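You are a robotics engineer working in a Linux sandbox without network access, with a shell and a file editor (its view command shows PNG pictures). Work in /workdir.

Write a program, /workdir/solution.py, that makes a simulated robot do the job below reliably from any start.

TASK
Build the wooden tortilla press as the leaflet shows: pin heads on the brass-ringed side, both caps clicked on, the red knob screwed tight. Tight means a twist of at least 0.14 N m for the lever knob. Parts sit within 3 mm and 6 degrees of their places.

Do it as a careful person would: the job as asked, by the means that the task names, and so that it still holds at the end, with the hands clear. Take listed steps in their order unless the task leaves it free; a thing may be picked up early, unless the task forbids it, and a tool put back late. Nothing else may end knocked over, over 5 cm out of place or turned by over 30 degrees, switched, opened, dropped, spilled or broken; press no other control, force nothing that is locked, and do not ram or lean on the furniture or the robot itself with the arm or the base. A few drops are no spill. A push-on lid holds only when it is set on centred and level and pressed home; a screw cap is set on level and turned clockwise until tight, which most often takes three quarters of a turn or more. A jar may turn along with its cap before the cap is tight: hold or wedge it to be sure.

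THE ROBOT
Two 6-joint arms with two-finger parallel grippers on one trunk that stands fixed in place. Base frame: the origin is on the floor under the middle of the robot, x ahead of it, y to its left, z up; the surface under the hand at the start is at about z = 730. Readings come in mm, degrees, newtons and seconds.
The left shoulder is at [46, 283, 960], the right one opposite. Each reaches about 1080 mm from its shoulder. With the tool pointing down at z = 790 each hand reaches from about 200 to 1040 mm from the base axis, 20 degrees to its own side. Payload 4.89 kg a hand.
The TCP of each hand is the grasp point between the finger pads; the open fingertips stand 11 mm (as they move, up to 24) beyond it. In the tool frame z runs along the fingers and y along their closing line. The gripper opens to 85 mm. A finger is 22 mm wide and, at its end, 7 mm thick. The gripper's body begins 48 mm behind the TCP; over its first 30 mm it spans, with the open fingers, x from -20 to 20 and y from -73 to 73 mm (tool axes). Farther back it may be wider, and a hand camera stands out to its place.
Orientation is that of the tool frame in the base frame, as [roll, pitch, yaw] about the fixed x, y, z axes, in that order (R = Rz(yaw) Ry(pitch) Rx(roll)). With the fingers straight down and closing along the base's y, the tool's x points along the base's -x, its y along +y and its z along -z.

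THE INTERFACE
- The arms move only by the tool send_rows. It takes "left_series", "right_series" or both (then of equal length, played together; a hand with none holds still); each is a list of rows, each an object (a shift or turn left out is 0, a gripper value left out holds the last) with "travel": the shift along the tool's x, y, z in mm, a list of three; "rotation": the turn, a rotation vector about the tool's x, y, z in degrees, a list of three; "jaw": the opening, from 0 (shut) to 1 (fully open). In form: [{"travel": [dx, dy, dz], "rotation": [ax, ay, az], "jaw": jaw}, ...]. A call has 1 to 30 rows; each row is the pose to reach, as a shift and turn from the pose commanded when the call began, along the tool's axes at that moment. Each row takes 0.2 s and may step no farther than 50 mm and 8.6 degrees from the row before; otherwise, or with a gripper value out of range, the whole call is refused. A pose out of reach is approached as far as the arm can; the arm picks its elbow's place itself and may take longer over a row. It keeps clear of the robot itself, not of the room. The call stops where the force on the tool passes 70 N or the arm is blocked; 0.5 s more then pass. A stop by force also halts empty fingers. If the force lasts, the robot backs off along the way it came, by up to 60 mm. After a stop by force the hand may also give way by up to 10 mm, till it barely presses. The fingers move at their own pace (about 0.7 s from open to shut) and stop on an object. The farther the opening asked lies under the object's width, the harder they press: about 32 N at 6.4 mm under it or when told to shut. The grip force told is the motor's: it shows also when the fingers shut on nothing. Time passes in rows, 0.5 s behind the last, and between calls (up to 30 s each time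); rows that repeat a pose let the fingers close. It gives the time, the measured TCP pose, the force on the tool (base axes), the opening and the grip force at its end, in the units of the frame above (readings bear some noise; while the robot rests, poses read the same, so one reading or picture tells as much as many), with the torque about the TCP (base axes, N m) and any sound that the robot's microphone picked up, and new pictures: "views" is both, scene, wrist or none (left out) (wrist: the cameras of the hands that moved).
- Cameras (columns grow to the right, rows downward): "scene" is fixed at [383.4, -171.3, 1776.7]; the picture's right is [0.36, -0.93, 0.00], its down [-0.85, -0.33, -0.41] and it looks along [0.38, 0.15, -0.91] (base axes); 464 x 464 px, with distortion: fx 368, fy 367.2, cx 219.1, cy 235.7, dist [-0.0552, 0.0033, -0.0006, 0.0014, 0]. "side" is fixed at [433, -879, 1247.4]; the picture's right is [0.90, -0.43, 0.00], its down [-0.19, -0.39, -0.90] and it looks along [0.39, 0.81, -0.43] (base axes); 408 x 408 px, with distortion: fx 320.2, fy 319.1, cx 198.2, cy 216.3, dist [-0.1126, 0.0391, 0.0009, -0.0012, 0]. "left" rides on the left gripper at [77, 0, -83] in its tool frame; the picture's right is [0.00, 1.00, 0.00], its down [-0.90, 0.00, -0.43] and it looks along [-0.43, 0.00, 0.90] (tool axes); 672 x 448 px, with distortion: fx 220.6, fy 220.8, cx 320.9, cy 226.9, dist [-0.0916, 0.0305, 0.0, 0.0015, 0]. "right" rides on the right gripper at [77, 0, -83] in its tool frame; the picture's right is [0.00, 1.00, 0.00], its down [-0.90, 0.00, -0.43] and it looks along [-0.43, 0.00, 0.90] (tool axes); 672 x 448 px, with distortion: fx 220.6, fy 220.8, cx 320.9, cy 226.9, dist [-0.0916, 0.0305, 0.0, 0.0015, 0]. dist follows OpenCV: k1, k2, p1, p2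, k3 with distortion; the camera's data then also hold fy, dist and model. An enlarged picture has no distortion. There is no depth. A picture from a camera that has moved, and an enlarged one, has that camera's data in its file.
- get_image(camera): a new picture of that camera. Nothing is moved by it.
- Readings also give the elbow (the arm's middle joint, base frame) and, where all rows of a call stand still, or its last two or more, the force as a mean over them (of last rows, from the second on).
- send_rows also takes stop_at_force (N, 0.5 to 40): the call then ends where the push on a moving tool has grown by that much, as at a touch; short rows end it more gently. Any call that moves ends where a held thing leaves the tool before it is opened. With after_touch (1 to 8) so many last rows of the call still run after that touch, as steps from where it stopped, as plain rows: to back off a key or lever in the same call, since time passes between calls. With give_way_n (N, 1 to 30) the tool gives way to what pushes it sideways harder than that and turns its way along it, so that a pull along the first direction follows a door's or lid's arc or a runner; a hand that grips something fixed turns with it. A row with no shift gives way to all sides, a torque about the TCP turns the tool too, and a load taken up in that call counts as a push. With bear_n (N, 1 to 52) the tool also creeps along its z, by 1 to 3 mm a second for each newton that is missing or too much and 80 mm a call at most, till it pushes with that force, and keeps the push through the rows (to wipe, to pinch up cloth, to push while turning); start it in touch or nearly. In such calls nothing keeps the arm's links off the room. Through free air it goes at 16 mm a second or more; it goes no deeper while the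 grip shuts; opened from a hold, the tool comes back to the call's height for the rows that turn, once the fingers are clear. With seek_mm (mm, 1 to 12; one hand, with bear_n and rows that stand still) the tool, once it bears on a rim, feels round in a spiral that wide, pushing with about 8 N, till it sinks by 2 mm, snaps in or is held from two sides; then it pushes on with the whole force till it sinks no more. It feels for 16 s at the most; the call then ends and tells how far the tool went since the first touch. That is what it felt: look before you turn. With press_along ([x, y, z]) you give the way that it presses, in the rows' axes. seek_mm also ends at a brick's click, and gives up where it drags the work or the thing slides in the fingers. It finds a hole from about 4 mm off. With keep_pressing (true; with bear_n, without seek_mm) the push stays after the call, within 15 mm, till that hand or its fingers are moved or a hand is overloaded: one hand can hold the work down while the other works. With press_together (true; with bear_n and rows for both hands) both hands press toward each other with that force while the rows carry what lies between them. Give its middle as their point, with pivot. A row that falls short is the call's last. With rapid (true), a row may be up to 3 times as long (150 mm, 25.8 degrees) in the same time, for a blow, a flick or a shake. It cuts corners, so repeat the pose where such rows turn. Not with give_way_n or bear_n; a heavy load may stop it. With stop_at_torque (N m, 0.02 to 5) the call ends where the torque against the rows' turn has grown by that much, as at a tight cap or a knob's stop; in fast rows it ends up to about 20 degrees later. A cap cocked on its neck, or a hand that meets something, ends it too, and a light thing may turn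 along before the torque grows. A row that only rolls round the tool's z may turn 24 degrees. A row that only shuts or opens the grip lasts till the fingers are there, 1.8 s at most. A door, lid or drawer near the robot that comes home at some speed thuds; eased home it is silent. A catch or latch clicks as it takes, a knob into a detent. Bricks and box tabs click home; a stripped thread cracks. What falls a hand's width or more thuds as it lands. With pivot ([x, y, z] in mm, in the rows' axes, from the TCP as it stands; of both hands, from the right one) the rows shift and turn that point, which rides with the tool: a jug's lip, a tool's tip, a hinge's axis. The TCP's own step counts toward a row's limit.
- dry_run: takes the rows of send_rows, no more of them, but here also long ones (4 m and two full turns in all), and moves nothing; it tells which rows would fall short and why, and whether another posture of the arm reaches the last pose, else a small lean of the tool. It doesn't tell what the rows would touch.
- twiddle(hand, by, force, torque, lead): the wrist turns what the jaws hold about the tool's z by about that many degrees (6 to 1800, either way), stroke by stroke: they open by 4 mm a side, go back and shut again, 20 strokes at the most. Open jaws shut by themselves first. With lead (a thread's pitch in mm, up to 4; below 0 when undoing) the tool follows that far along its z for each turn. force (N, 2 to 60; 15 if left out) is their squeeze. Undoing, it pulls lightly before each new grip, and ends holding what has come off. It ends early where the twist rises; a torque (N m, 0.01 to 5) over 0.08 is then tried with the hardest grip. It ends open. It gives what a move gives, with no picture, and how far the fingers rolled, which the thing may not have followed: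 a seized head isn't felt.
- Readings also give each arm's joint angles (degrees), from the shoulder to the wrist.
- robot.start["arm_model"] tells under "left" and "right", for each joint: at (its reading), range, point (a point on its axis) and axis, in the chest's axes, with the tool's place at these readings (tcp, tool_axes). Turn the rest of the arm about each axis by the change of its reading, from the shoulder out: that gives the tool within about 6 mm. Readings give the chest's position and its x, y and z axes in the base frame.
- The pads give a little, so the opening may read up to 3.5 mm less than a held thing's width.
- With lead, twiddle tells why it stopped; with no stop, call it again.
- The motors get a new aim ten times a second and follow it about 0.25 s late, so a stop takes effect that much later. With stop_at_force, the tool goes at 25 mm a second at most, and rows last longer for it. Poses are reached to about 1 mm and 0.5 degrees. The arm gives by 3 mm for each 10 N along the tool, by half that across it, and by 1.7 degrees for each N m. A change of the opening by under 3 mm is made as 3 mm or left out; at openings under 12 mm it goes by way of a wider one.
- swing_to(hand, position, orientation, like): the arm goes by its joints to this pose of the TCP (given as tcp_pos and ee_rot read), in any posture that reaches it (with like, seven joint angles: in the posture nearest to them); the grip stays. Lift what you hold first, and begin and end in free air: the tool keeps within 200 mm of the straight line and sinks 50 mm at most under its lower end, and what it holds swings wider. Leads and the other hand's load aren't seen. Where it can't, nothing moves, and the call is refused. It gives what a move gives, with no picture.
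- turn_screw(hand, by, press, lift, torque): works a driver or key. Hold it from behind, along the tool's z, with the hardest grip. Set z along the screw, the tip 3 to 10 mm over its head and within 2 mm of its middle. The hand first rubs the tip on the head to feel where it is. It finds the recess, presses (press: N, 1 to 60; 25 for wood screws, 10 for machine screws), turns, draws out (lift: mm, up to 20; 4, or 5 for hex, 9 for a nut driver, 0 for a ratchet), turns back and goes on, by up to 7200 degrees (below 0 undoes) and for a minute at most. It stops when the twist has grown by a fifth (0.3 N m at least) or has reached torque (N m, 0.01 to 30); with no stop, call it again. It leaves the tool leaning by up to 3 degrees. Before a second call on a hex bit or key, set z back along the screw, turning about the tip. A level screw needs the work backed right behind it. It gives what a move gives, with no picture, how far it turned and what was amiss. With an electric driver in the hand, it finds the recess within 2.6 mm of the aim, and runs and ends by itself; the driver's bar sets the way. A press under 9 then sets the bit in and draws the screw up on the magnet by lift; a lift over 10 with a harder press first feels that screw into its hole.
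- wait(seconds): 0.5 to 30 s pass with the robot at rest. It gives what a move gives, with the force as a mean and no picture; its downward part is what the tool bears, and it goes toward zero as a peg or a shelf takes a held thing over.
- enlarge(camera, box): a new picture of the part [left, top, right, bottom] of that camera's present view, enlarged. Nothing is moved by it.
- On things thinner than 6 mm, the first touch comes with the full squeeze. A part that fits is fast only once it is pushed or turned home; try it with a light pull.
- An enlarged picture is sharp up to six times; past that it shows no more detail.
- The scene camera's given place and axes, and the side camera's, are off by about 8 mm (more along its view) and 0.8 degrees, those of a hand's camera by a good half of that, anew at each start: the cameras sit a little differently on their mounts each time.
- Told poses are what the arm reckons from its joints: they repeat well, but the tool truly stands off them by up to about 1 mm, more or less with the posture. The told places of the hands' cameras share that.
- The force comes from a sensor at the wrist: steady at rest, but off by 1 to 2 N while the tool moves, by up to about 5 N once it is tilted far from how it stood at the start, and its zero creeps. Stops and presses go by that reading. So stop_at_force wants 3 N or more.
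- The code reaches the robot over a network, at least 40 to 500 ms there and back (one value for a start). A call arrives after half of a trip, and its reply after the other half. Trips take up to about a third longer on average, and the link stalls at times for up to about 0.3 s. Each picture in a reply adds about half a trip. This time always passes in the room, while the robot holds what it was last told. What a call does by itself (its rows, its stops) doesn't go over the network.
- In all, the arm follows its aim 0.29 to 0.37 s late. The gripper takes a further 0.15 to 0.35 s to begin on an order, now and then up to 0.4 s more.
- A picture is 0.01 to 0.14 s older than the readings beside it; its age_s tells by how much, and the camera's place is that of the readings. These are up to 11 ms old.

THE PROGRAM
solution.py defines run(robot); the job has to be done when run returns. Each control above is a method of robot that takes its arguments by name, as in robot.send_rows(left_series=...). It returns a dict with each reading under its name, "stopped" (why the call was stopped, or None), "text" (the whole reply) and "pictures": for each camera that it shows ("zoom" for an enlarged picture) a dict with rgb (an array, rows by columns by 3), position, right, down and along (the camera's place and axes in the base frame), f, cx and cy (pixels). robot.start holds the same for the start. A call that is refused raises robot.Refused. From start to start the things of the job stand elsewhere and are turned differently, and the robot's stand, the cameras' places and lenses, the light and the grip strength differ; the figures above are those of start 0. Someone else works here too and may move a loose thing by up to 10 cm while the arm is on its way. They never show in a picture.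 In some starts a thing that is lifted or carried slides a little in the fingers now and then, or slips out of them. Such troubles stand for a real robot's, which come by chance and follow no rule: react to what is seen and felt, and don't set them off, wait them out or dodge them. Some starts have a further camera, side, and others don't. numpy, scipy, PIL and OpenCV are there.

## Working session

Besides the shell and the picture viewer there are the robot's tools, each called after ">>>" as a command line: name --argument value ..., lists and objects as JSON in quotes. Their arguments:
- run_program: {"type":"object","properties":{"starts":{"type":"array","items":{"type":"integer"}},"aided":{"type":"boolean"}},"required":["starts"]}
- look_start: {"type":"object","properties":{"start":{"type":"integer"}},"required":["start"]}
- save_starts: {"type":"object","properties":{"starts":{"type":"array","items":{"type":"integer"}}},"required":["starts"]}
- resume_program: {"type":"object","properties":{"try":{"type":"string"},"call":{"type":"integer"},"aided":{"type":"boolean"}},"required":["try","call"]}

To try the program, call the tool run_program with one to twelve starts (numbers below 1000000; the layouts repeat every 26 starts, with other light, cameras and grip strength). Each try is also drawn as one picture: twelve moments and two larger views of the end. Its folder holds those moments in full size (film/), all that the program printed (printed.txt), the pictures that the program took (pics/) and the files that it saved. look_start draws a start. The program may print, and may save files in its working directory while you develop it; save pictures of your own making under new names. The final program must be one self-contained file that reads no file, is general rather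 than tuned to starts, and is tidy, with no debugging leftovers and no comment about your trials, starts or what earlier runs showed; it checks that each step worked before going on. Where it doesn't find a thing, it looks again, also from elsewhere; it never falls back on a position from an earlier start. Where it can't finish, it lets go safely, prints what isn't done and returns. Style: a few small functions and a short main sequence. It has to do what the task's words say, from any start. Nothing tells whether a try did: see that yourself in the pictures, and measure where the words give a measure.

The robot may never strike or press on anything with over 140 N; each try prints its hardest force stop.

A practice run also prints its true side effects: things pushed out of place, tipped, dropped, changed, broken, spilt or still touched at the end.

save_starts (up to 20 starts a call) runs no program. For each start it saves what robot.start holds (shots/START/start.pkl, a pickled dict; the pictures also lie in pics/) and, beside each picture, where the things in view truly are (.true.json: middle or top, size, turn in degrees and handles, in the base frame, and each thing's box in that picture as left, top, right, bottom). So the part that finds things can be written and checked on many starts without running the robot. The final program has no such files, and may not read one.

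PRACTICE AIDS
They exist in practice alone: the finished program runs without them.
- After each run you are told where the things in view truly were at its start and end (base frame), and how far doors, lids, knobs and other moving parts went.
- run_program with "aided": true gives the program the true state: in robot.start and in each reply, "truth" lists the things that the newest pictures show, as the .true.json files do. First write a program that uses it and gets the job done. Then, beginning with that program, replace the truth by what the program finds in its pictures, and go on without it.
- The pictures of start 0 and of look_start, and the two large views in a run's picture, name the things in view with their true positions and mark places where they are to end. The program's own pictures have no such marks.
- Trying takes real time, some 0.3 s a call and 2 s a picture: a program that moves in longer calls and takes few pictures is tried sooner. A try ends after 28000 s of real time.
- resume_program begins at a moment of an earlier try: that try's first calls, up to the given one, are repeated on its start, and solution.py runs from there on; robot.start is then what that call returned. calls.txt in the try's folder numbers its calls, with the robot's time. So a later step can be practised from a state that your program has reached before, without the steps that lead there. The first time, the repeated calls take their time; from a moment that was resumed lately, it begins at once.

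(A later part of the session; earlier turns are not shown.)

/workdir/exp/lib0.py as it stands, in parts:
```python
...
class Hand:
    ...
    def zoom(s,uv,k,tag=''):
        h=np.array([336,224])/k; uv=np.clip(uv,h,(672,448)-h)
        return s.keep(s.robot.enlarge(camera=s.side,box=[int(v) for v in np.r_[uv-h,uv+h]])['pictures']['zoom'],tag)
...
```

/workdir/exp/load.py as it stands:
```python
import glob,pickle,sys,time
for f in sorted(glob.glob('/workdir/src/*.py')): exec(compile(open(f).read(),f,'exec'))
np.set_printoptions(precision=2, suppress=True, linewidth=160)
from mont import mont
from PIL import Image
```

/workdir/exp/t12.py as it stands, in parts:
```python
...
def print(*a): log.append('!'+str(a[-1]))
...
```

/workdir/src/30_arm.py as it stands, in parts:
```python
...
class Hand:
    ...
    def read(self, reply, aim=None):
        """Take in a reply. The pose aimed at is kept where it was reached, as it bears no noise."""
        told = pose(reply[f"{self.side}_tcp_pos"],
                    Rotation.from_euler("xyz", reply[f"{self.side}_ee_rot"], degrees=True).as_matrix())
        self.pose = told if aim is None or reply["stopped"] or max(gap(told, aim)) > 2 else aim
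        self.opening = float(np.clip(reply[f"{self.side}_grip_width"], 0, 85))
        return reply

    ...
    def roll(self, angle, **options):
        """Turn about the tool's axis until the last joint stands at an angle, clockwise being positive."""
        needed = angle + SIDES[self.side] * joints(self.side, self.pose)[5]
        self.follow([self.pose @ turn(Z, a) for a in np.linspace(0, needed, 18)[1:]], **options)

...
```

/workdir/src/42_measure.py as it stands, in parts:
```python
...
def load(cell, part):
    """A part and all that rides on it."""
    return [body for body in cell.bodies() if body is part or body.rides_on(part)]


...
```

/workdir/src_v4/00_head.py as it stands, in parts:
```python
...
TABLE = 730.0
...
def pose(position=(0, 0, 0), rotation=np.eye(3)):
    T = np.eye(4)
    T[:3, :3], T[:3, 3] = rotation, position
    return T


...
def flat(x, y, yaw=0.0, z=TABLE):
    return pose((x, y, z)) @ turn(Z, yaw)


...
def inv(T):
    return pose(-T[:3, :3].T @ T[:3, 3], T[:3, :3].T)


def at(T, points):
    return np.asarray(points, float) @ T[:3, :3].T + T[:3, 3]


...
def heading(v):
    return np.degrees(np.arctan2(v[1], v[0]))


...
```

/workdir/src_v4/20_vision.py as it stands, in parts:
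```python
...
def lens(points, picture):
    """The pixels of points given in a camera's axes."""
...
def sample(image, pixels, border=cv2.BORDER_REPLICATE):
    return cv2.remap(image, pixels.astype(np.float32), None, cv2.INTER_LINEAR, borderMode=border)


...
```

View /workdir/v/m2.png

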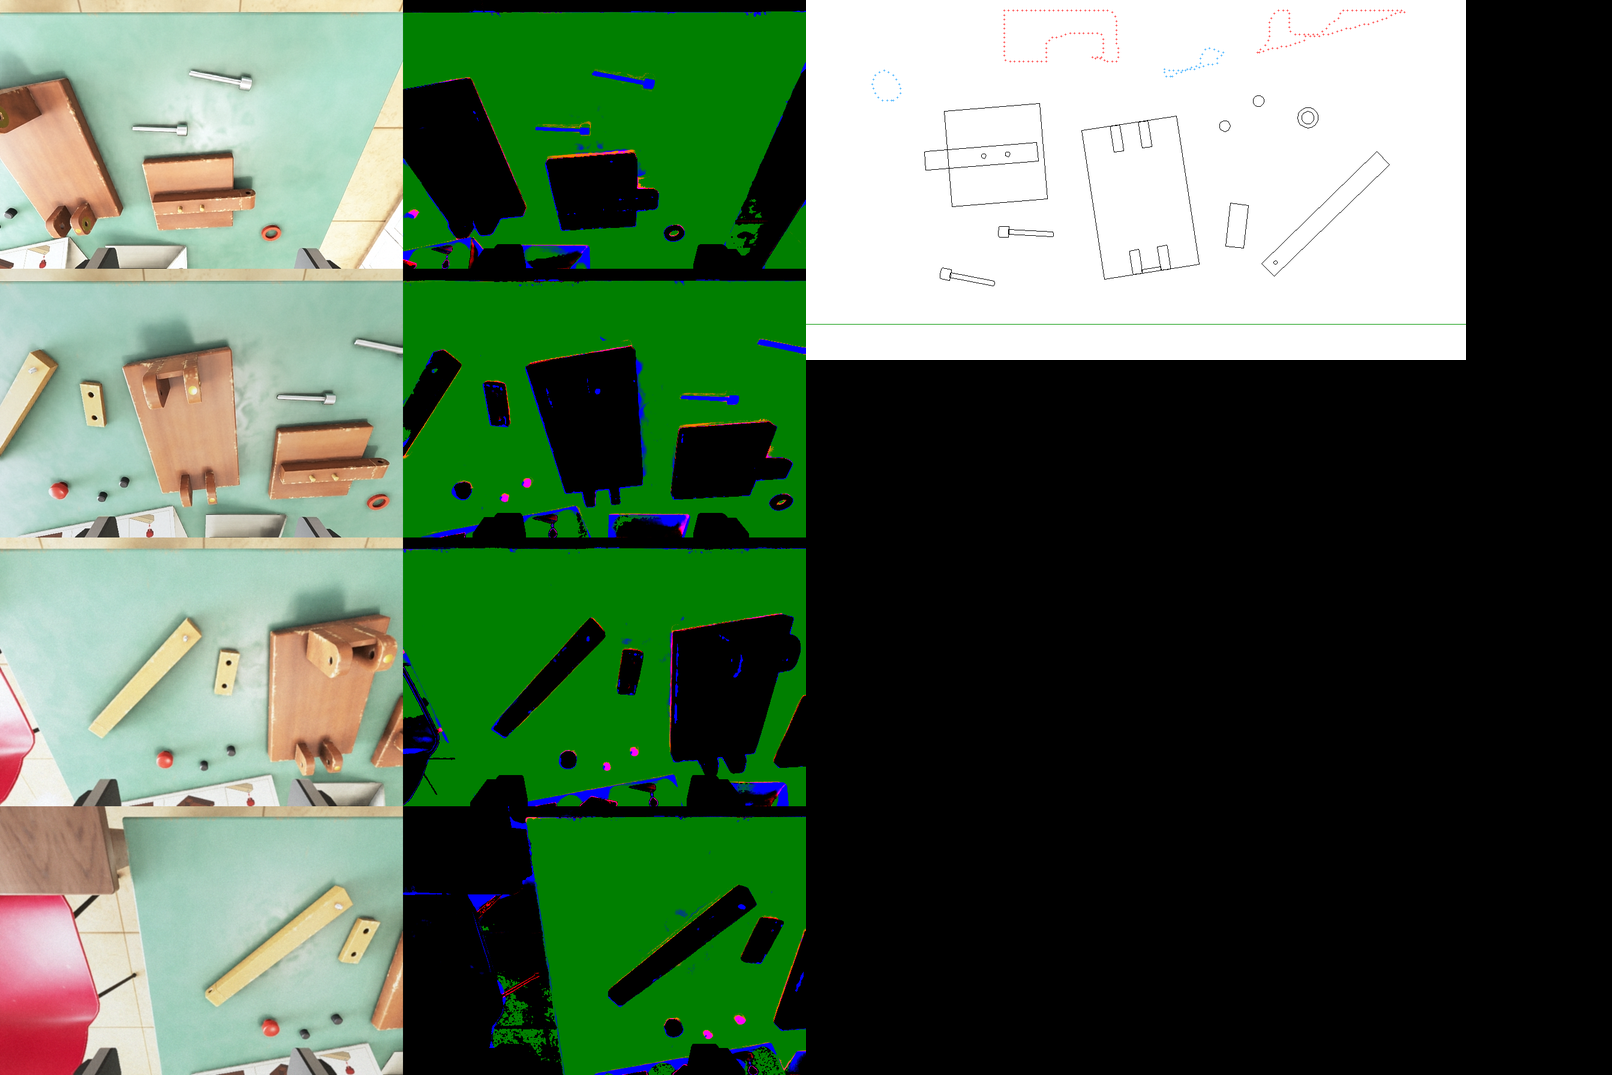

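```bash
cd /workdir && export OMP_NUM_THREADS=1 OPENBLAS_NUM_THREADS=1 && python - <<'P'
import glob,json,numpy as np
for f in sorted(glob.glob('runs/033_start41/pics/*zoom.json'))[:70]:
    j=json.load(open(f)); print(f[-13:-10],np.round(j['position']).astype(int),np.round(j['along'],1),round(j['f']),end=' | ')
P
```

```text
005 [ 614  300 1140] [-0.1 -0.  -1. ] 329 | 008 [ 614  300 1140] [-0.1 -0.  -1. ] 329 | 014 [ 615 -419 1141] [-0.1 -0.  -1. ] 329 | 017 [ 615 -419 1141] [-0.1 -0.  -1. ] 329 | 023 [ 630  200 1118] [ 0.6  0.  -0.8] 385 | 027 [ 630  -40 1118] [ 0.6  0.  -0.8] 385 | 034 [ 630 -260 1118] [ 0.6  0.  -0.8] 393 | 038 [ 630 -480 1119] [ 0.6  0.  -0.8] 393 | 042 [ 639  -85 1029] [ 0.4  0.1 -0.9] 414 | 054 [ 599  -88 1064] [ 0.3 -0.  -1. ] 389 | 061 [897 111 967] [-0.   0.4 -0.9] 364 | 070 [649 -84 994] [ 0.4 -0.  -0.9] 262 | 073 [650 -83 995] [ 0.4 -0.  -0.9] 259 | 077 [649 -83 995] [ 0.4 -0.  -0.9] 258 | 088 [649 -82 995] [ 0.4 -0.  -0.9] 258 | 091 [ 650  -84 1003] [ 0.4 -0.  -0.9] 268 | 105 [ 597  -87 1066] [ 0.3  0.  -1. ] 381 | 110 [771 288 861] [-0.  -0.8 -0.6] 752 | 117 [837 164 843] [-0.  -0.8 -0.6] 862 | 120 [840 162 846] [-0.1 -0.8 -0.6] 854 | 131 [ 598  -90 1065] [ 0.3  0.  -1. ] 380 | 138 [ 938 -213  917] [ 0.1  0.3 -0.9] 1282 | 151 [ 816 -286  805] [-0.   0.9 -0.3] 976 | 154 [ 818 -285  807] [-0.   0.9 -0.3] 976 | 168 [ 599  -81 1067] [ 0.3 -0.  -1. ] 381 | 175 [ 781 -143  891] [-0.1 -0.4 -0.9] 871 | 186 [ 743 -239  899] [ 0.4 -0.  -0.9] 663 | 193 [643 -85 940] [ 0.4 -0.  -0.9] 394 | 196 [644 -84 940] [ 0.4 -0.  -0.9] 393 | 199 [644 -83 938] [ 0.4 -0.  -0.9] 393 | 202 [645 -84 940] [ 0.4 -0.  -0.9] 394 | 211 [ 600  -89 1066] [ 0.3  0.  -1. ] 388 | 215 [ 875 -450  946] [-0.3  0.3 -0.9] 294 | 218 [ 875 -450  946] [-0.3  0.3 -0.9] 1228 | 220 [ 875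 -450  946] [-0.3  0.3 -0.9] 1232 | 228 [620 -83 974] [ 0.4 -0.  -0.9] 213 | 231 [620 -81 976] [ 0.4 -0.  -0.9] 216 | 241 [ 603  -87 1066] [ 0.3 -0.  -1. ] 389 | 248 [ 631  201 1118] [ 0.6 -0.  -0.8] 386 | 251 [ 630  -39 1119] [ 0.6 -0.  -0.8] 385 | 257 [ 630 -258 1118] [ 0.6 -0.  -0.8] 393 | 260 [ 631 -480 1119] [ 0.6  0.  -0.8] 393 | 263 [ 849 -452  997] [ 0.3  0.  -1. ] 930 | 267 [ 886 -366  997] [ 0.2 -0.2 -1. ] 649 | 271 [ 888 -538  997] [ 0.2  0.2 -1. ] 665 | 274 [ 851 -415  997] [ 0.3 -0.  -1. ] 990 | 277 [ 890 -329  997] [ 0.2 -0.2 -1. ] 642 | 282 [ 890 -502  997] [ 0.2  0.2 -1. ] 644 | 285 [ 846 -388  996] [ 0.3  0.  -1. ] 775 | 288 [ 885 -300  997] [ 0.2 -0.2 -1. ] 609 | 292 [ 890 -474  997] [ 0.2  0.2 -1. ] 733 | 296 [ 598  -89 1062] [ 0.3 -0.  -1. ] 389 | 309 [ 630  199 1118] [ 0.6  0.  -0.8] 386 | 312 [ 630  -40 1117] [ 0.6  0.  -0.8] 385 | 318 [ 630 -258 1118] [ 0.6 -0.  -0.8] 393 | 321 [ 631 -480 1118] [ 0.6  0.  -0.8] 393 | 324 [ 851 -398  997] [ 0.3 -0.  -1. ] 775 | 327 [ 891 -312  998] [ 0.2 -0.2 -1. ] 608 | 331 [ 889 -485  997] [ 0.2  0.2 -1. ] 732 | 335 [ 848 -433  997] [ 0.3 -0.  -1. ] 924 | 338 [ 886 -346  996] [ 0.2 -0.2 -1. ] 640 | 342 [ 888 -520  997] [ 0.2  0.2 -1. ] 661 | 345 [ 846 -370  998] [ 0.3 -0.  -1. ] 770 | 348 [ 885 -283  996] [ 0.2 -0.2 -1. ] 605 | 353 [ 889 -456  998] [ 0.2  0.2 -1. ] 734 | 356 [ 600  -89 1067] [ 0.3  0.  -1. ] 391 | 369 [ 631  201 1118] [ 0.6 -0.  -0.8] 385 | 372 [ 630  -40 1119] [ 0.6 -0.  -0.8] 385 | 377 [ 631 -259 1119] [ 0.6  0.  -0.8] 393 | 380 [ 629 -479 1119] [ 0.6 -0.  -0.8] 393 | 
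```

```bash
cd /workdir && export OMP_NUM_THREADS=1 OPENBLAS_NUM_THREADS=1 && cp -r src src_v5 && cat > exp/n6.py <<'P'
exec(open('/workdir/exp/off.py').read())
def camera_pose(picture):
    axes = np.c_[picture["right"], picture["down"], picture["along"]]
    return pose(picture["position"], Rotation.from_matrix(axes).as_matrix())
def find_table(pictures):
    cells=np.stack(np.meshgrid(np.arange(-400,1700,5.),np.arange(-1600,1600,5.),[TABLE],indexing='ij'),3)[:,:,0]
    votes=0
    for picture in pictures.values():
        red,green,blue=cv2.split(cv2.GaussianBlur(picture['rgb'].astype(np.float32),(0,0),1))
        local=at(inv(camera_pose(picture)),cells.reshape(-1,3))
        pixels=np.where((local[:,2:]>0.45*np.linalg.norm(local,axis=1,keepdims=True)),lens(local,picture),-9)
        votes=votes+sample(((green>1.08*red+4)&(green>0.98*blue)).astype(np.float32),pixels.reshape(*cells.shape[:2],2),cv2.BORDER_CONSTANT)
    green=cv2.morphologyEx((votes>0.5).astype(np.uint8),cv2.MORPH_OPEN,np.ones((5,5),np.uint8))
    c=max(cv2.findContours(green,cv2.RETR_EXTERNAL,cv2.CHAIN_APPROX_NONE)[0],key=cv2.contourArea)
    rim=cells[c[:,0,1],c[:,0,0],:2]
    corners=cv2.boxPoints(cv2.minAreaRect(rim.astype(np.float32)))
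    a,b=min(zip(corners,np.roll(corners,1,0)),key=lambda e:np.linalg.norm(e[0]+e[1]))
    m=(a+b)/2; h=heading(corners.mean(0)-m)
    im=cv2.cvtColor((votes*60).astype(np.uint8),cv2.COLOR_GRAY2BGR); cv2.polylines(im,[((corners-cells[0,0,:2])/5)[:,::-1].astype(np.int32)],True,(0,0,255),2)
    return flat(*m,h,0),np.linalg.norm(a-b),2*np.linalg.norm(corners.mean(0)-m),im[::-1,::-1]
ims=[]
for s in sorted(int(p.split('/')[1]) for p in glob.glob('shots/*')):
    d=pickle.load(open(f'shots/{s}/start.pkl','rb'))
    T,w,dp,im=find_table(d['pictures']); print(s,T[:2,3].round(),round(heading(T[:3,0]),1),round(w),round(dp),end=' | '); ims.append(cv2.resize(im,None,fx=.35,fy=.35,interpolation=cv2.INTER_AREA))
while len(ims)%7: ims.append(ims[0]*0)
cv2.imwrite('v/m.png',np.vstack([np.hstack(ims[i:i+7]) for i in range(0,len(ims),7)]))
print(); print([(k,v['range']) for k,v in enumerate(d['arm_model']['left']['joints'])] if 'joints' in d['arm_model']['left'] else d['arm_model']['left'])
P
python exp/n6.py
```

```text
0 [606. -52.] -0.4 1075 886 | 1 [655. -85.] 0.0 1130 725 | 2 [661. -60.] 0.5 1147 910 | 3 [575. -83.] 0.0 1095 995 | 4 [620. -52.] 0.0 1115 930 | 5 [ 585. -140.] 0.0 1150 920 | 6 [ 651. -162.] 0.5 1094 764 | 7 [ 581. -122.] -0.3 1115 940 | 8 [600. -83.] 0.0 1125 900 | 9 [ 591. -109.] 0.9 1109 966 | 10 [ 581. -101.] -0.4 1088 927 | 11 [600. -78.] 0.0 1125 895 | 12 [605. -95.] 0.0 1110 930 | 20 [585. -58.] 0.0 1075 955 | 21 [ 440. -402.] -44.4 1109 928 | 23 [595. -50.] 0.0 1100 930 | 24 [ 597. -164.] -0.4 1098 885 | 25 [598. -56.] 0.4 1114 870 | 26 [598. -50.] -0.6 1117 918 | 27 [ 628. -125.] -0.4 1160 915 | 28 [655. -32.] 0.0 1135 910 | 29 [ 600. -120.] 0.0 1100 885 | 30 [639. -51.] 1.3 1100 954 | 31 [ 585. -115.] 0.0 1090 920 | 32 [ 635. -155.] 0.0 1080 920 | 33 [ 600.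 -108.] 0.0 1075 925 | 34 [593. -27.] -1.3 1147 935 | 35 [ 585. -108.] 0.0 1095 960 | 36 [ 605. -108.] 0.0 1105 930 | 37 [605. -61.] -0.6 1096 873 | 38 [ 585. -103.] 0.0 1075 930 | 41 [605. -45.] 0.0 1100 955 | 47 [835.  -5.] -53.0 2144 1236 | 49 [590. -47.] -0.8 1106 898 | 50 [ 595. -150.] 0.0 1120 930 | 51 [600. -48.] 0.0 1095 915 | 52 [604. -47.] -0.5 1095 867 | 53 [638. -94.] -0.4 1109 909 | 54 [651. -59.] -0.4 1111 911 | 55 [596. -84.] -0.6 1103 926 | 56 [605. -50.] 0.0 1070 935 | 57 [ 585. -100.] 0.0 1090 935 | 58 [ 645. -150.] 0.0 1090 910 | 73 [ 456. -384.] -45.0 1135 923 | 99 [ 442. -398.] -45.0 1103 912 | 
{'at': [39.41, 20.86, 0.0, 80.3, 101.13, 90.04, 39.35], 'range': [[-170.0, 170.0], [-95.0, 112.0], [0.0, 0.0], [2.0, 164.0], [-66.0, 273.0], [-170.0, 170.0], [-175.0, 175.0]], 'point': [[60.0, 420.0, 0.0], [-27.6, 313.4, 0.0], [-27.6, 313.4, 0.0], [172.5, 318.5, 397.1], [469.7, 74.4, 321.2], [389.1, -23.8, 321.2], [466.3, -87.2, 221.2]], 'axis': [[0.0, 0.0, -1.0], [0.6348, 0.7727, 0.0], [0.0, 0.0, 0.0], [0.6348, 0.7727, 0.0], [-0.6348, -0.7727, 0.0], [0.7727, -0.6348, -0.0005], [0.0, -0.0009, 1.0]], 'slides': [False, False, False, False, False, False, False], 'tcp': [466.3, -87.0, 79.1], 'tool_axes': [[-1.0, 0.0009, 0.0], [0.0009, 1.0, 0.0009], [0.0, 0.0009, -1.0]]}
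```

View /workdir/v/m.png

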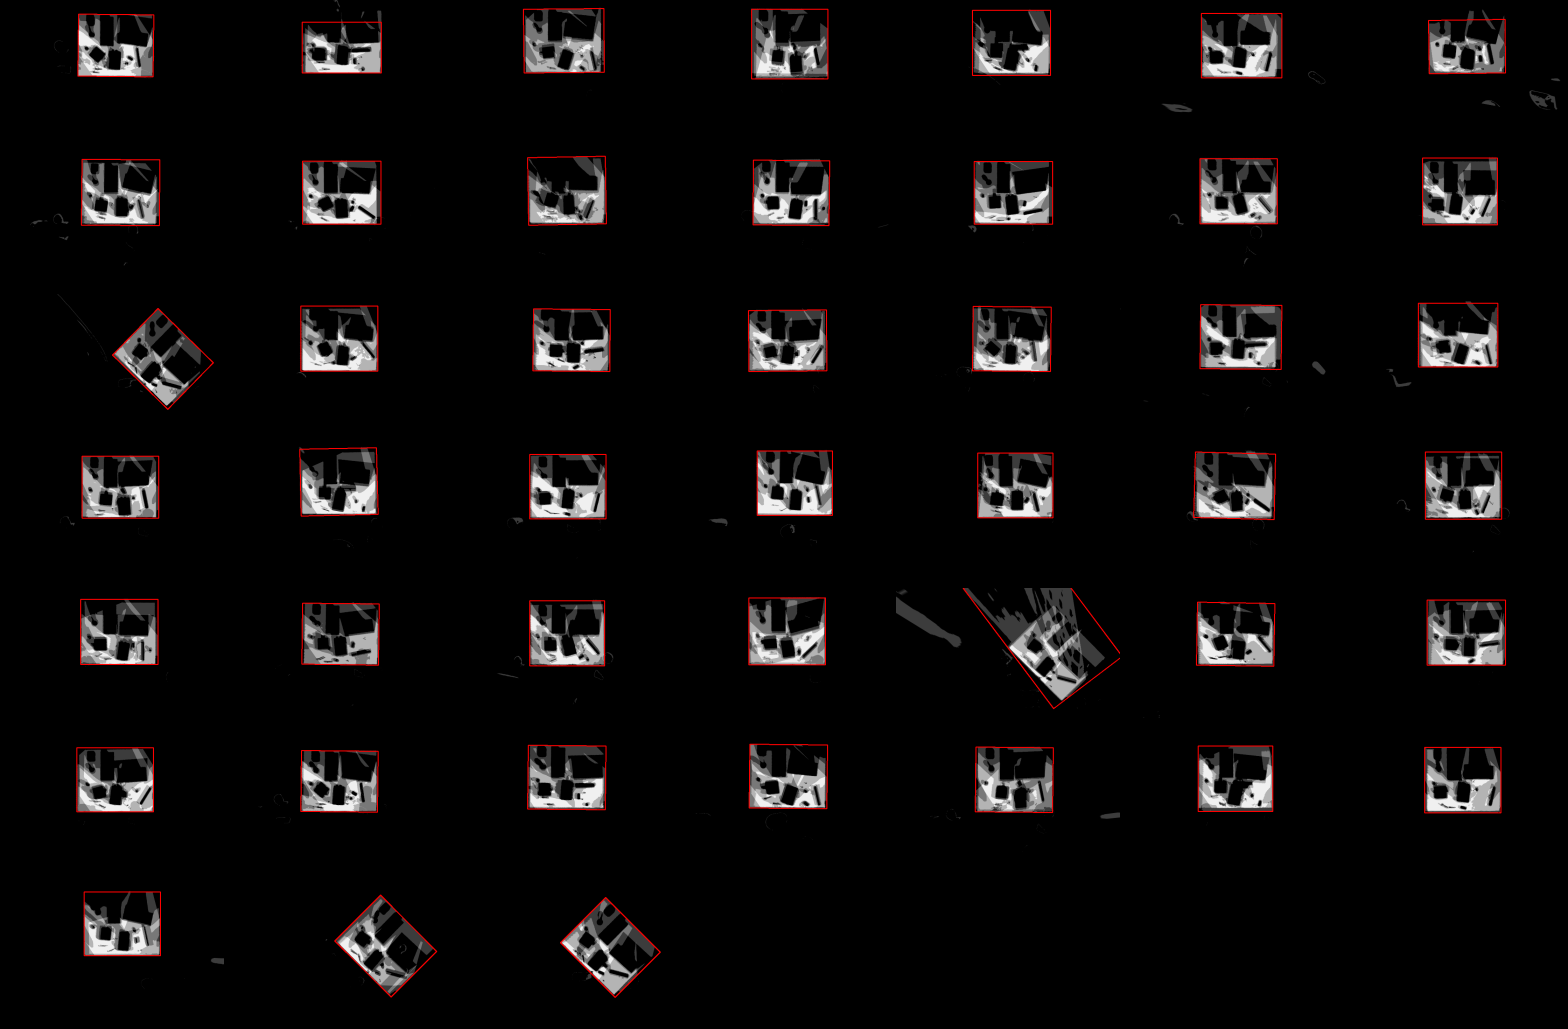

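```bash
cd /workdir && export OMP_NUM_THREADS=1 OPENBLAS_NUM_THREADS=1 && python - <<'P'
s=open('exp/n6.py').read()
s=s.replace('(votes>0.5)','(votes>1.5)')
s=s[:s.index('ims=[]')]+'''
def starts():
    seen=set()
    for d in sorted(glob.glob('shots/*/pics')+glob.glob('runs/*/pics')):
        s=int(d.split('/')[1].split('start')[-1]) if d.split('/')[1].split('start')[-1].isdigit() else None
        F=glob.glob(d+'/000_*.png')
        if s is None or s in seen or len(F)<3: continue
        seen.add(s); yield s,{f:picture(f) for f in F}
if __name__=='__main__':
  ims=[]
  for s,pics in sorted(starts(),key=first):
    T,w,dp,im=find_table(pics); print(s,len(pics),T[:2,3].round(),round(heading(T[:3,0]),1),round(w),round(dp),end=' | '); ims.append(cv2.resize(im,None,fx=.3,fy=.3,interpolation=cv2.INTER_AREA))
  while len(ims)%8: ims.append(ims[0]*0)
  cv2.imwrite('v/m.png',np.vstack([np.hstack(ims[i:i+8]) for i in range(0,len(ims),8)]))
'''
open('exp/n6.py','w').write(s)
P
python exp/n6.py; echo; python -c "
import pickle,numpy as np
T=pickle.load(open('exp/tables.pkl','rb'))
for k in (T if isinstance(T,dict) else range(len(T))):
    e,t,c=T[k]; cols=np.flatnonzero(t.any(0)); print(k,e,-720+2.5*(cols[0]-8),-720+2.5*(cols[-1]+8))
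"; cat exp/lay.py
```

```text
0 4 [610. -50.] 0.0 1060 815 | 1 4 [ 655. -105.] 0.0 1080 590 | 2 4 [666. -45.] -0.4 1077 755 | 3 4 [595. 140.] 0.0 570 710 | 4 4 [624. -85.] 3.3 1087 551 | 5 4 [ 600. -115.] 0.0 1080 875 | 6 4 [ 659. -153.] -0.8 1062 559 | 7 4 [596. -96.] -1.7 1080 861 | 8 4 [600. -50.] 0.0 1060 860 | 9 4 [ 608. -106.] 0.5 1070 798 | 10 4 [600. -98.] 0.0 1065 795 | 11 4 [605. -50.] 0.0 1070 605 | 12 4 [605. -98.] 0.0 1085 780 | 13 4 [656. -86.] -1.0 1079 740 | 14 4 [ 655. -140.] 0.0 1100 635 | 15 4 [610. -58.] 0.0 1065 745 | 16 4 [655. -54.] -0.8 1074 718 | 17 4 [655. -65.] 0.0 1060 590 | 18 4 [615. -65.] 0.0 1090 705 | 19 4 [ 655. -108.] 0.0 1095 900 | 20 4 [595. -49.] -2.2 1070 821 | 21 4 [ 469. -406.] -45.0 1064 608 | 22 4 [609. -41.] -0.7 1085 695 | 23 4 [600. -55.] 0.0 1070 665 | 24 4 [ 600. -155.] 0.0 1060 660 | 25 4 [610. -45.] 0.0 1070 705 | 26 4 [580. -32.] -3.9 1070 695 | 27 4 [652. -97.] -0.4 1073 720 | 28 4 [660. -40.] 0.0 1090 640 | 29 4 [615. 138.] 0.0 565 760 | 30 4 [651. -45.] -0.5 1061 651 | 31 4 [ 584. -100.] -2.4 1079 762 | 32 4 [ 640. -158.] 0.0 1075 820 | 33 4 [ 605. -105.] 0.0 1060 740 | 34 4 [601. -38.] 0.5 1083 714 | 35 4 [ 605. -105.] 0.0 1060 800 | 36 4 [610. -98.] 0.0 1065 700 | 37 4 [606. -69.] -1.0 1049 671 | 38 4 [ 596. -111.] 0.5 1060 854 | 41 4 [610. -48.] 0.0 1085 845 | 42 4 [645. -48.] 0.0 1055 710 | 47 4 [ 461. -389.] -45.0 1085 877 | 49 4 [610. -45.] 0.0 1070 735 | 50 4 [ 600. -145.] 0.0 1080 770 | 51 4 [601. -52.] -1.0 1066 650 | 52 4 [607. -41.] -0.7 1067 691 | 53 4 [644. -91.] -1.5 1064 678 | 54 4 [660. -50.] 0.0 1080 670 | 55 4 [603. 147.] -0.5 568 825 | 56 4 [655. -52.] 0.0 1065 695 | 57 4 [ 610. -113.] 0.0 1055 650 | 58 4 [ 655. -143.] 0.0 1075 710 | 73 4 [ 456. -399.] -45.0 1078 608 | 99 4 [ 456. -390.] -44.3 1067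 689 | 
10 610.0 -630.0 437.5
11 610.0 -580.0 485.0
0 610.0 -582.5 485.0
1 657.5 -632.5 435.0
2 660.0 -720.0 485.0
3 610.0 -630.0 435.0
4 660.0 -687.5 485.0
5 612.5 -632.5 435.0
6 657.5 -680.0 385.0
9 612.5 -630.0 435.0
7 610.0 -702.5 435.0
8 610.0 -582.5 485.0
12 610.0 -632.5 437.5
import json,glob,numpy as np
def layout(k):
    out={}
    for f in glob.glob(f'/workdir/shots/*/pics/*.true.json'):
        s=int(f.split('/')[3])
        if s%26!=k: continue
        j=json.load(open(f)); j=j if isinstance(j,list) else j.get('things',j)
        for t in j:
            if 'centre' in t: out[(t['name'],round(t['centre'][0]/8),round(t['centre'][1]/8))]=t
    return list(out.values())
if __name__=='__main__':
    for k in range(13):
        L=layout(k); print(k,'; '.join(f"{t['name'].split()[-1]} {t['centre'][0]:.0f},{t['centre'][1]:.0f},{t['yaw']:.0f} r{np.hypot(t['centre'][0]-60,abs(t['centre'][1])-420):.0f}" for t in sorted(L,key=lambda t:t['name']) if t['name'] in('press base','press lid','pressure block','press lever','hinge pin','lever knob','pin cap')))
```

```bash
cd /workdir && cat exp/ed.py; grep -n "joints(\|links(\|strain(\|within_reach(\|arm_shapes(\|SHOULDER\|cell.edge\|View(\|GRID" src/*.py | cut -c1-170; cat src/12_gripper.py
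```

```text
def sub(f,*pairs):
    s=open(f).read()
    for a,b in zip(pairs[::2],pairs[1::2]):
        assert s.count(a)==1,(f,a,s.count(a)); s=s.replace(a,b)
    open(f,'w').write(s)
def cut(f,a,b,new):
    s=open(f).read(); i=s.index(a); j=s.index(b,i) if b else len(s); open(f,'w').write(s[:i]+new+s[j:])
src/30_arm.py:3:SHOULDER = np.array([60.0, 420.0, 960.0])
src/30_arm.py:12:def joints(side, T):
src/30_arm.py:16:    wrist = T[:3, 3] - TOOL_LENGTH * z - SHOULDER
src/30_arm.py:31:def links(side, angles):
src/30_arm.py:38:    end = SHOULDER + UPPER_ARM * upper + FOREARM * fore
src/30_arm.py:46:def arm_shapes(side, T, opening):
src/30_arm.py:48:    angles = joints(side, T)
src/30_arm.py:49:    arm = [] if angles is None else zip((TUBE, HOUSING, HOUSING), links(side, angles))
src/30_arm.py:53:def strain(side, T):
src/30_arm.py:55:    angles = joints(side, T) if T[2, 2] < -0.49 else None
src/30_arm.py:62:def within_reach(side, T):
src/30_arm.py:64:    way = 5 * unit((SHOULDER * (1, SIDES[side], 1) - T[:3, 3]) * (1, 1, 0))
src/30_arm.py:66:        angles = joints(side, T)
src/30_arm.py:129:        needed = angle + SIDES[self.side] * joints(self.side, self.pose)[5]
src/30_arm.py:143:        view = View(self.robot.enlarge(camera=self.side, box=frame)["pictures"]["zoom"], self.mount, self.opening)
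src/40_plan.py:27:        rows, columns = ((points[:, :2] - GRID[0, 0]) / STEP).astype(int).clip(0, np.subtract(self.top.shape, 1)).T
src/40_plan.py:56:    here, back, high = (strain(hand.side, shifted(T, shift)) for shift in (0, way, (*way[:2], 110)))
src/40_plan.py:70:            shapes = [s for k in (0, 0.3, 0.6, 1) for s in arm_shapes(hand.side, shifted(T, k * way), wide)]
src/40_plan.py:120:             for x in np.arange(cell.edge + 50, 1000, step) for y in range(-520, 441, step)]
src/40_plan.py:219:        near, far = at(base.pose, [(0, -125, 0), (0, 137, 0)])[:, 0] - cell.edge
src/40_plan.py:234:        return arm_shapes(hand.side, T, opening) + ([(hand.part.shape, T @ hand.part.offset)] if hand.part else [])
src/40_plan.py:237:        return within_reach(hand.side, shifted(T, max(0, level - lowest(shapes(T))) * Z))
src/40_plan.py:239:    ends = [joints(hand.side, raised(shifted(T, -back * X))) for T in (hand.pose, goal)]
src/40_plan.py:243:    across = [links(hand.side, angles)[-1] for angles in np.linspace(*ends, count + 1)]
src/40_plan.py:246:    if any(joints(hand.side, T) is None for T in path[1:]):
src/40_plan.py:249:    bodies = cell.bodies(hand.part) + [Body(*posed) for posed in arm_shapes(other.side, other.pose, other.opening)]
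src/42_measure.py:134:    hand = min(cell.hands, key=lambda hand: min(strain(hand.side, above), 50) + gap(hand.pose, above)[0] / 100)
src/42_measure.py:136:    travel(cell, hand, within_reach(hand.side, above), 85)
src/45_find.py:4:GRID = np.stack(np.meshgrid(np.arange(520, 1250, STEP), np.arange(-720, 560, STEP), indexing="ij"), 2)
src/45_find.py:12:    points = np.c_[GRID.reshape(-1, 2), np.full(GRID.size // 2, TABLE + height)]
src/45_find.py:13:    return sample(image, view.pixels(points).reshape(GRID.shape), cv2.BORDER_CONSTANT)
src/45_find.py:28:    middle = (abs(GRID[..., 0] - 830) < 150) & (abs(GRID[..., 1] + 100) < 480)
src/45_find.py:71:        best -= np.interp(np.linalg.norm(GRID - at(last, part.shape.centre)[:2], axis=2), (50, 200, 600), (0, 0.3, 0.4))
src/45_find.py:75:        found.append((best[spot], shifted(T, np.r_[GRID[spot] - at(T, part.shape.centre)[:2], level])))
src/45_find.py:76:        best[np.linalg.norm(GRID - GRID[spot], axis=2) < 0.5 * part.shape.radius + 10] = 0
src/45_find.py:88:    cell.edge, cell.top = GRID[rows[0], 0, 0], np.zeros(green.shape, bool)
src/45_find.py:100:        area, rim = cv2.contourArea(contour) * STEP ** 2, GRID[contour[::3, 0, 1], contour[::3, 0, 0]]
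src/45_find.py:101:        if area > 500 and rim[:, 0].max() > cell.edge + 50:
src/45_find.py:140:            travel(cell, hand, within_reach(hand.side, pose((x, y, 1050)) @ tool(azimuth, -10)), 85)
src/70_job.py:186:    grip = min((pin.home @ spin @ PIN.grips[0].pose for spin in PIN.spins), key=lambda T: strain(hand.side, T))
def fingertip(opening):
    """How far the fingertips stand beyond the TCP."""
    return np.sqrt(57.15 ** 2 - (opening / 2 - 4.9) ** 2) - 32.0


@lru_cache(None)
def pad(side, opening):
    tip, arc = fingertip(opening), np.radians(np.linspace(0, 90, 5))
    outline = [(6.2 + 4.8 * np.cos(a), tip - 4.8 + 4.8 * np.sin(a)) for a in arc] + [(11, tip - 37.3)]
    return Solid([(s * x, side * (opening / 2 + y), z) for s in (-1, 1) for x, z in outline for y in (0.2, 6.7)])


@lru_cache(None)
def gripper(opening):
    """The palm, the fingers and their links in the tool frame."""
    tip, half = fingertip(opening), opening / 2
    knuckle = np.interp(opening, (0, 85), (62, 70)), np.interp(opening, (0, 85), (-58, -84))
    solids = [Solid([(x, s * y, z) for x in (-20, 20) for s in (-1, 1) for y, z in ((21, -47), (41, -75), (41, -100))])]
    for s in (-1, 1):
        links = [(19.5, half + 1, tip - 39), (19.5, half + 8, tip - 34), (14, half + 29, tip - 36),
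                 (14, half + 33, tip - 44), (14, *knuckle), (14, knuckle[0] - 8, knuckle[1] - 9), (19.5, 6, -75)]
        solids += [pad(s, opening), box((-7.5, 7.5), (s * (half + 6), s * (half + 13.5)), (tip - 38, tip - 2)),
                   Solid([(k * x, s * y, z) for x, y, z in links for k in (-1, 1)])]
    return Shape(solids)


WRIST = Shape([lathe([(41, -100), (41, -290)], sides=12), box((-58, -20), (-18, 18), (-120, -80)),
               Solid([(x, y, z) for x, z in ((35, -127), (97, -104), (86, -75), (60, -87)) for y in (-18, 18)])])
HOUSING = Shape([lathe([(45, -58), (45, 134)], sides=12)])
TUBE = Shape([lathe([(35, -62), (62, -30), (62, 330)], sides=12)])
```

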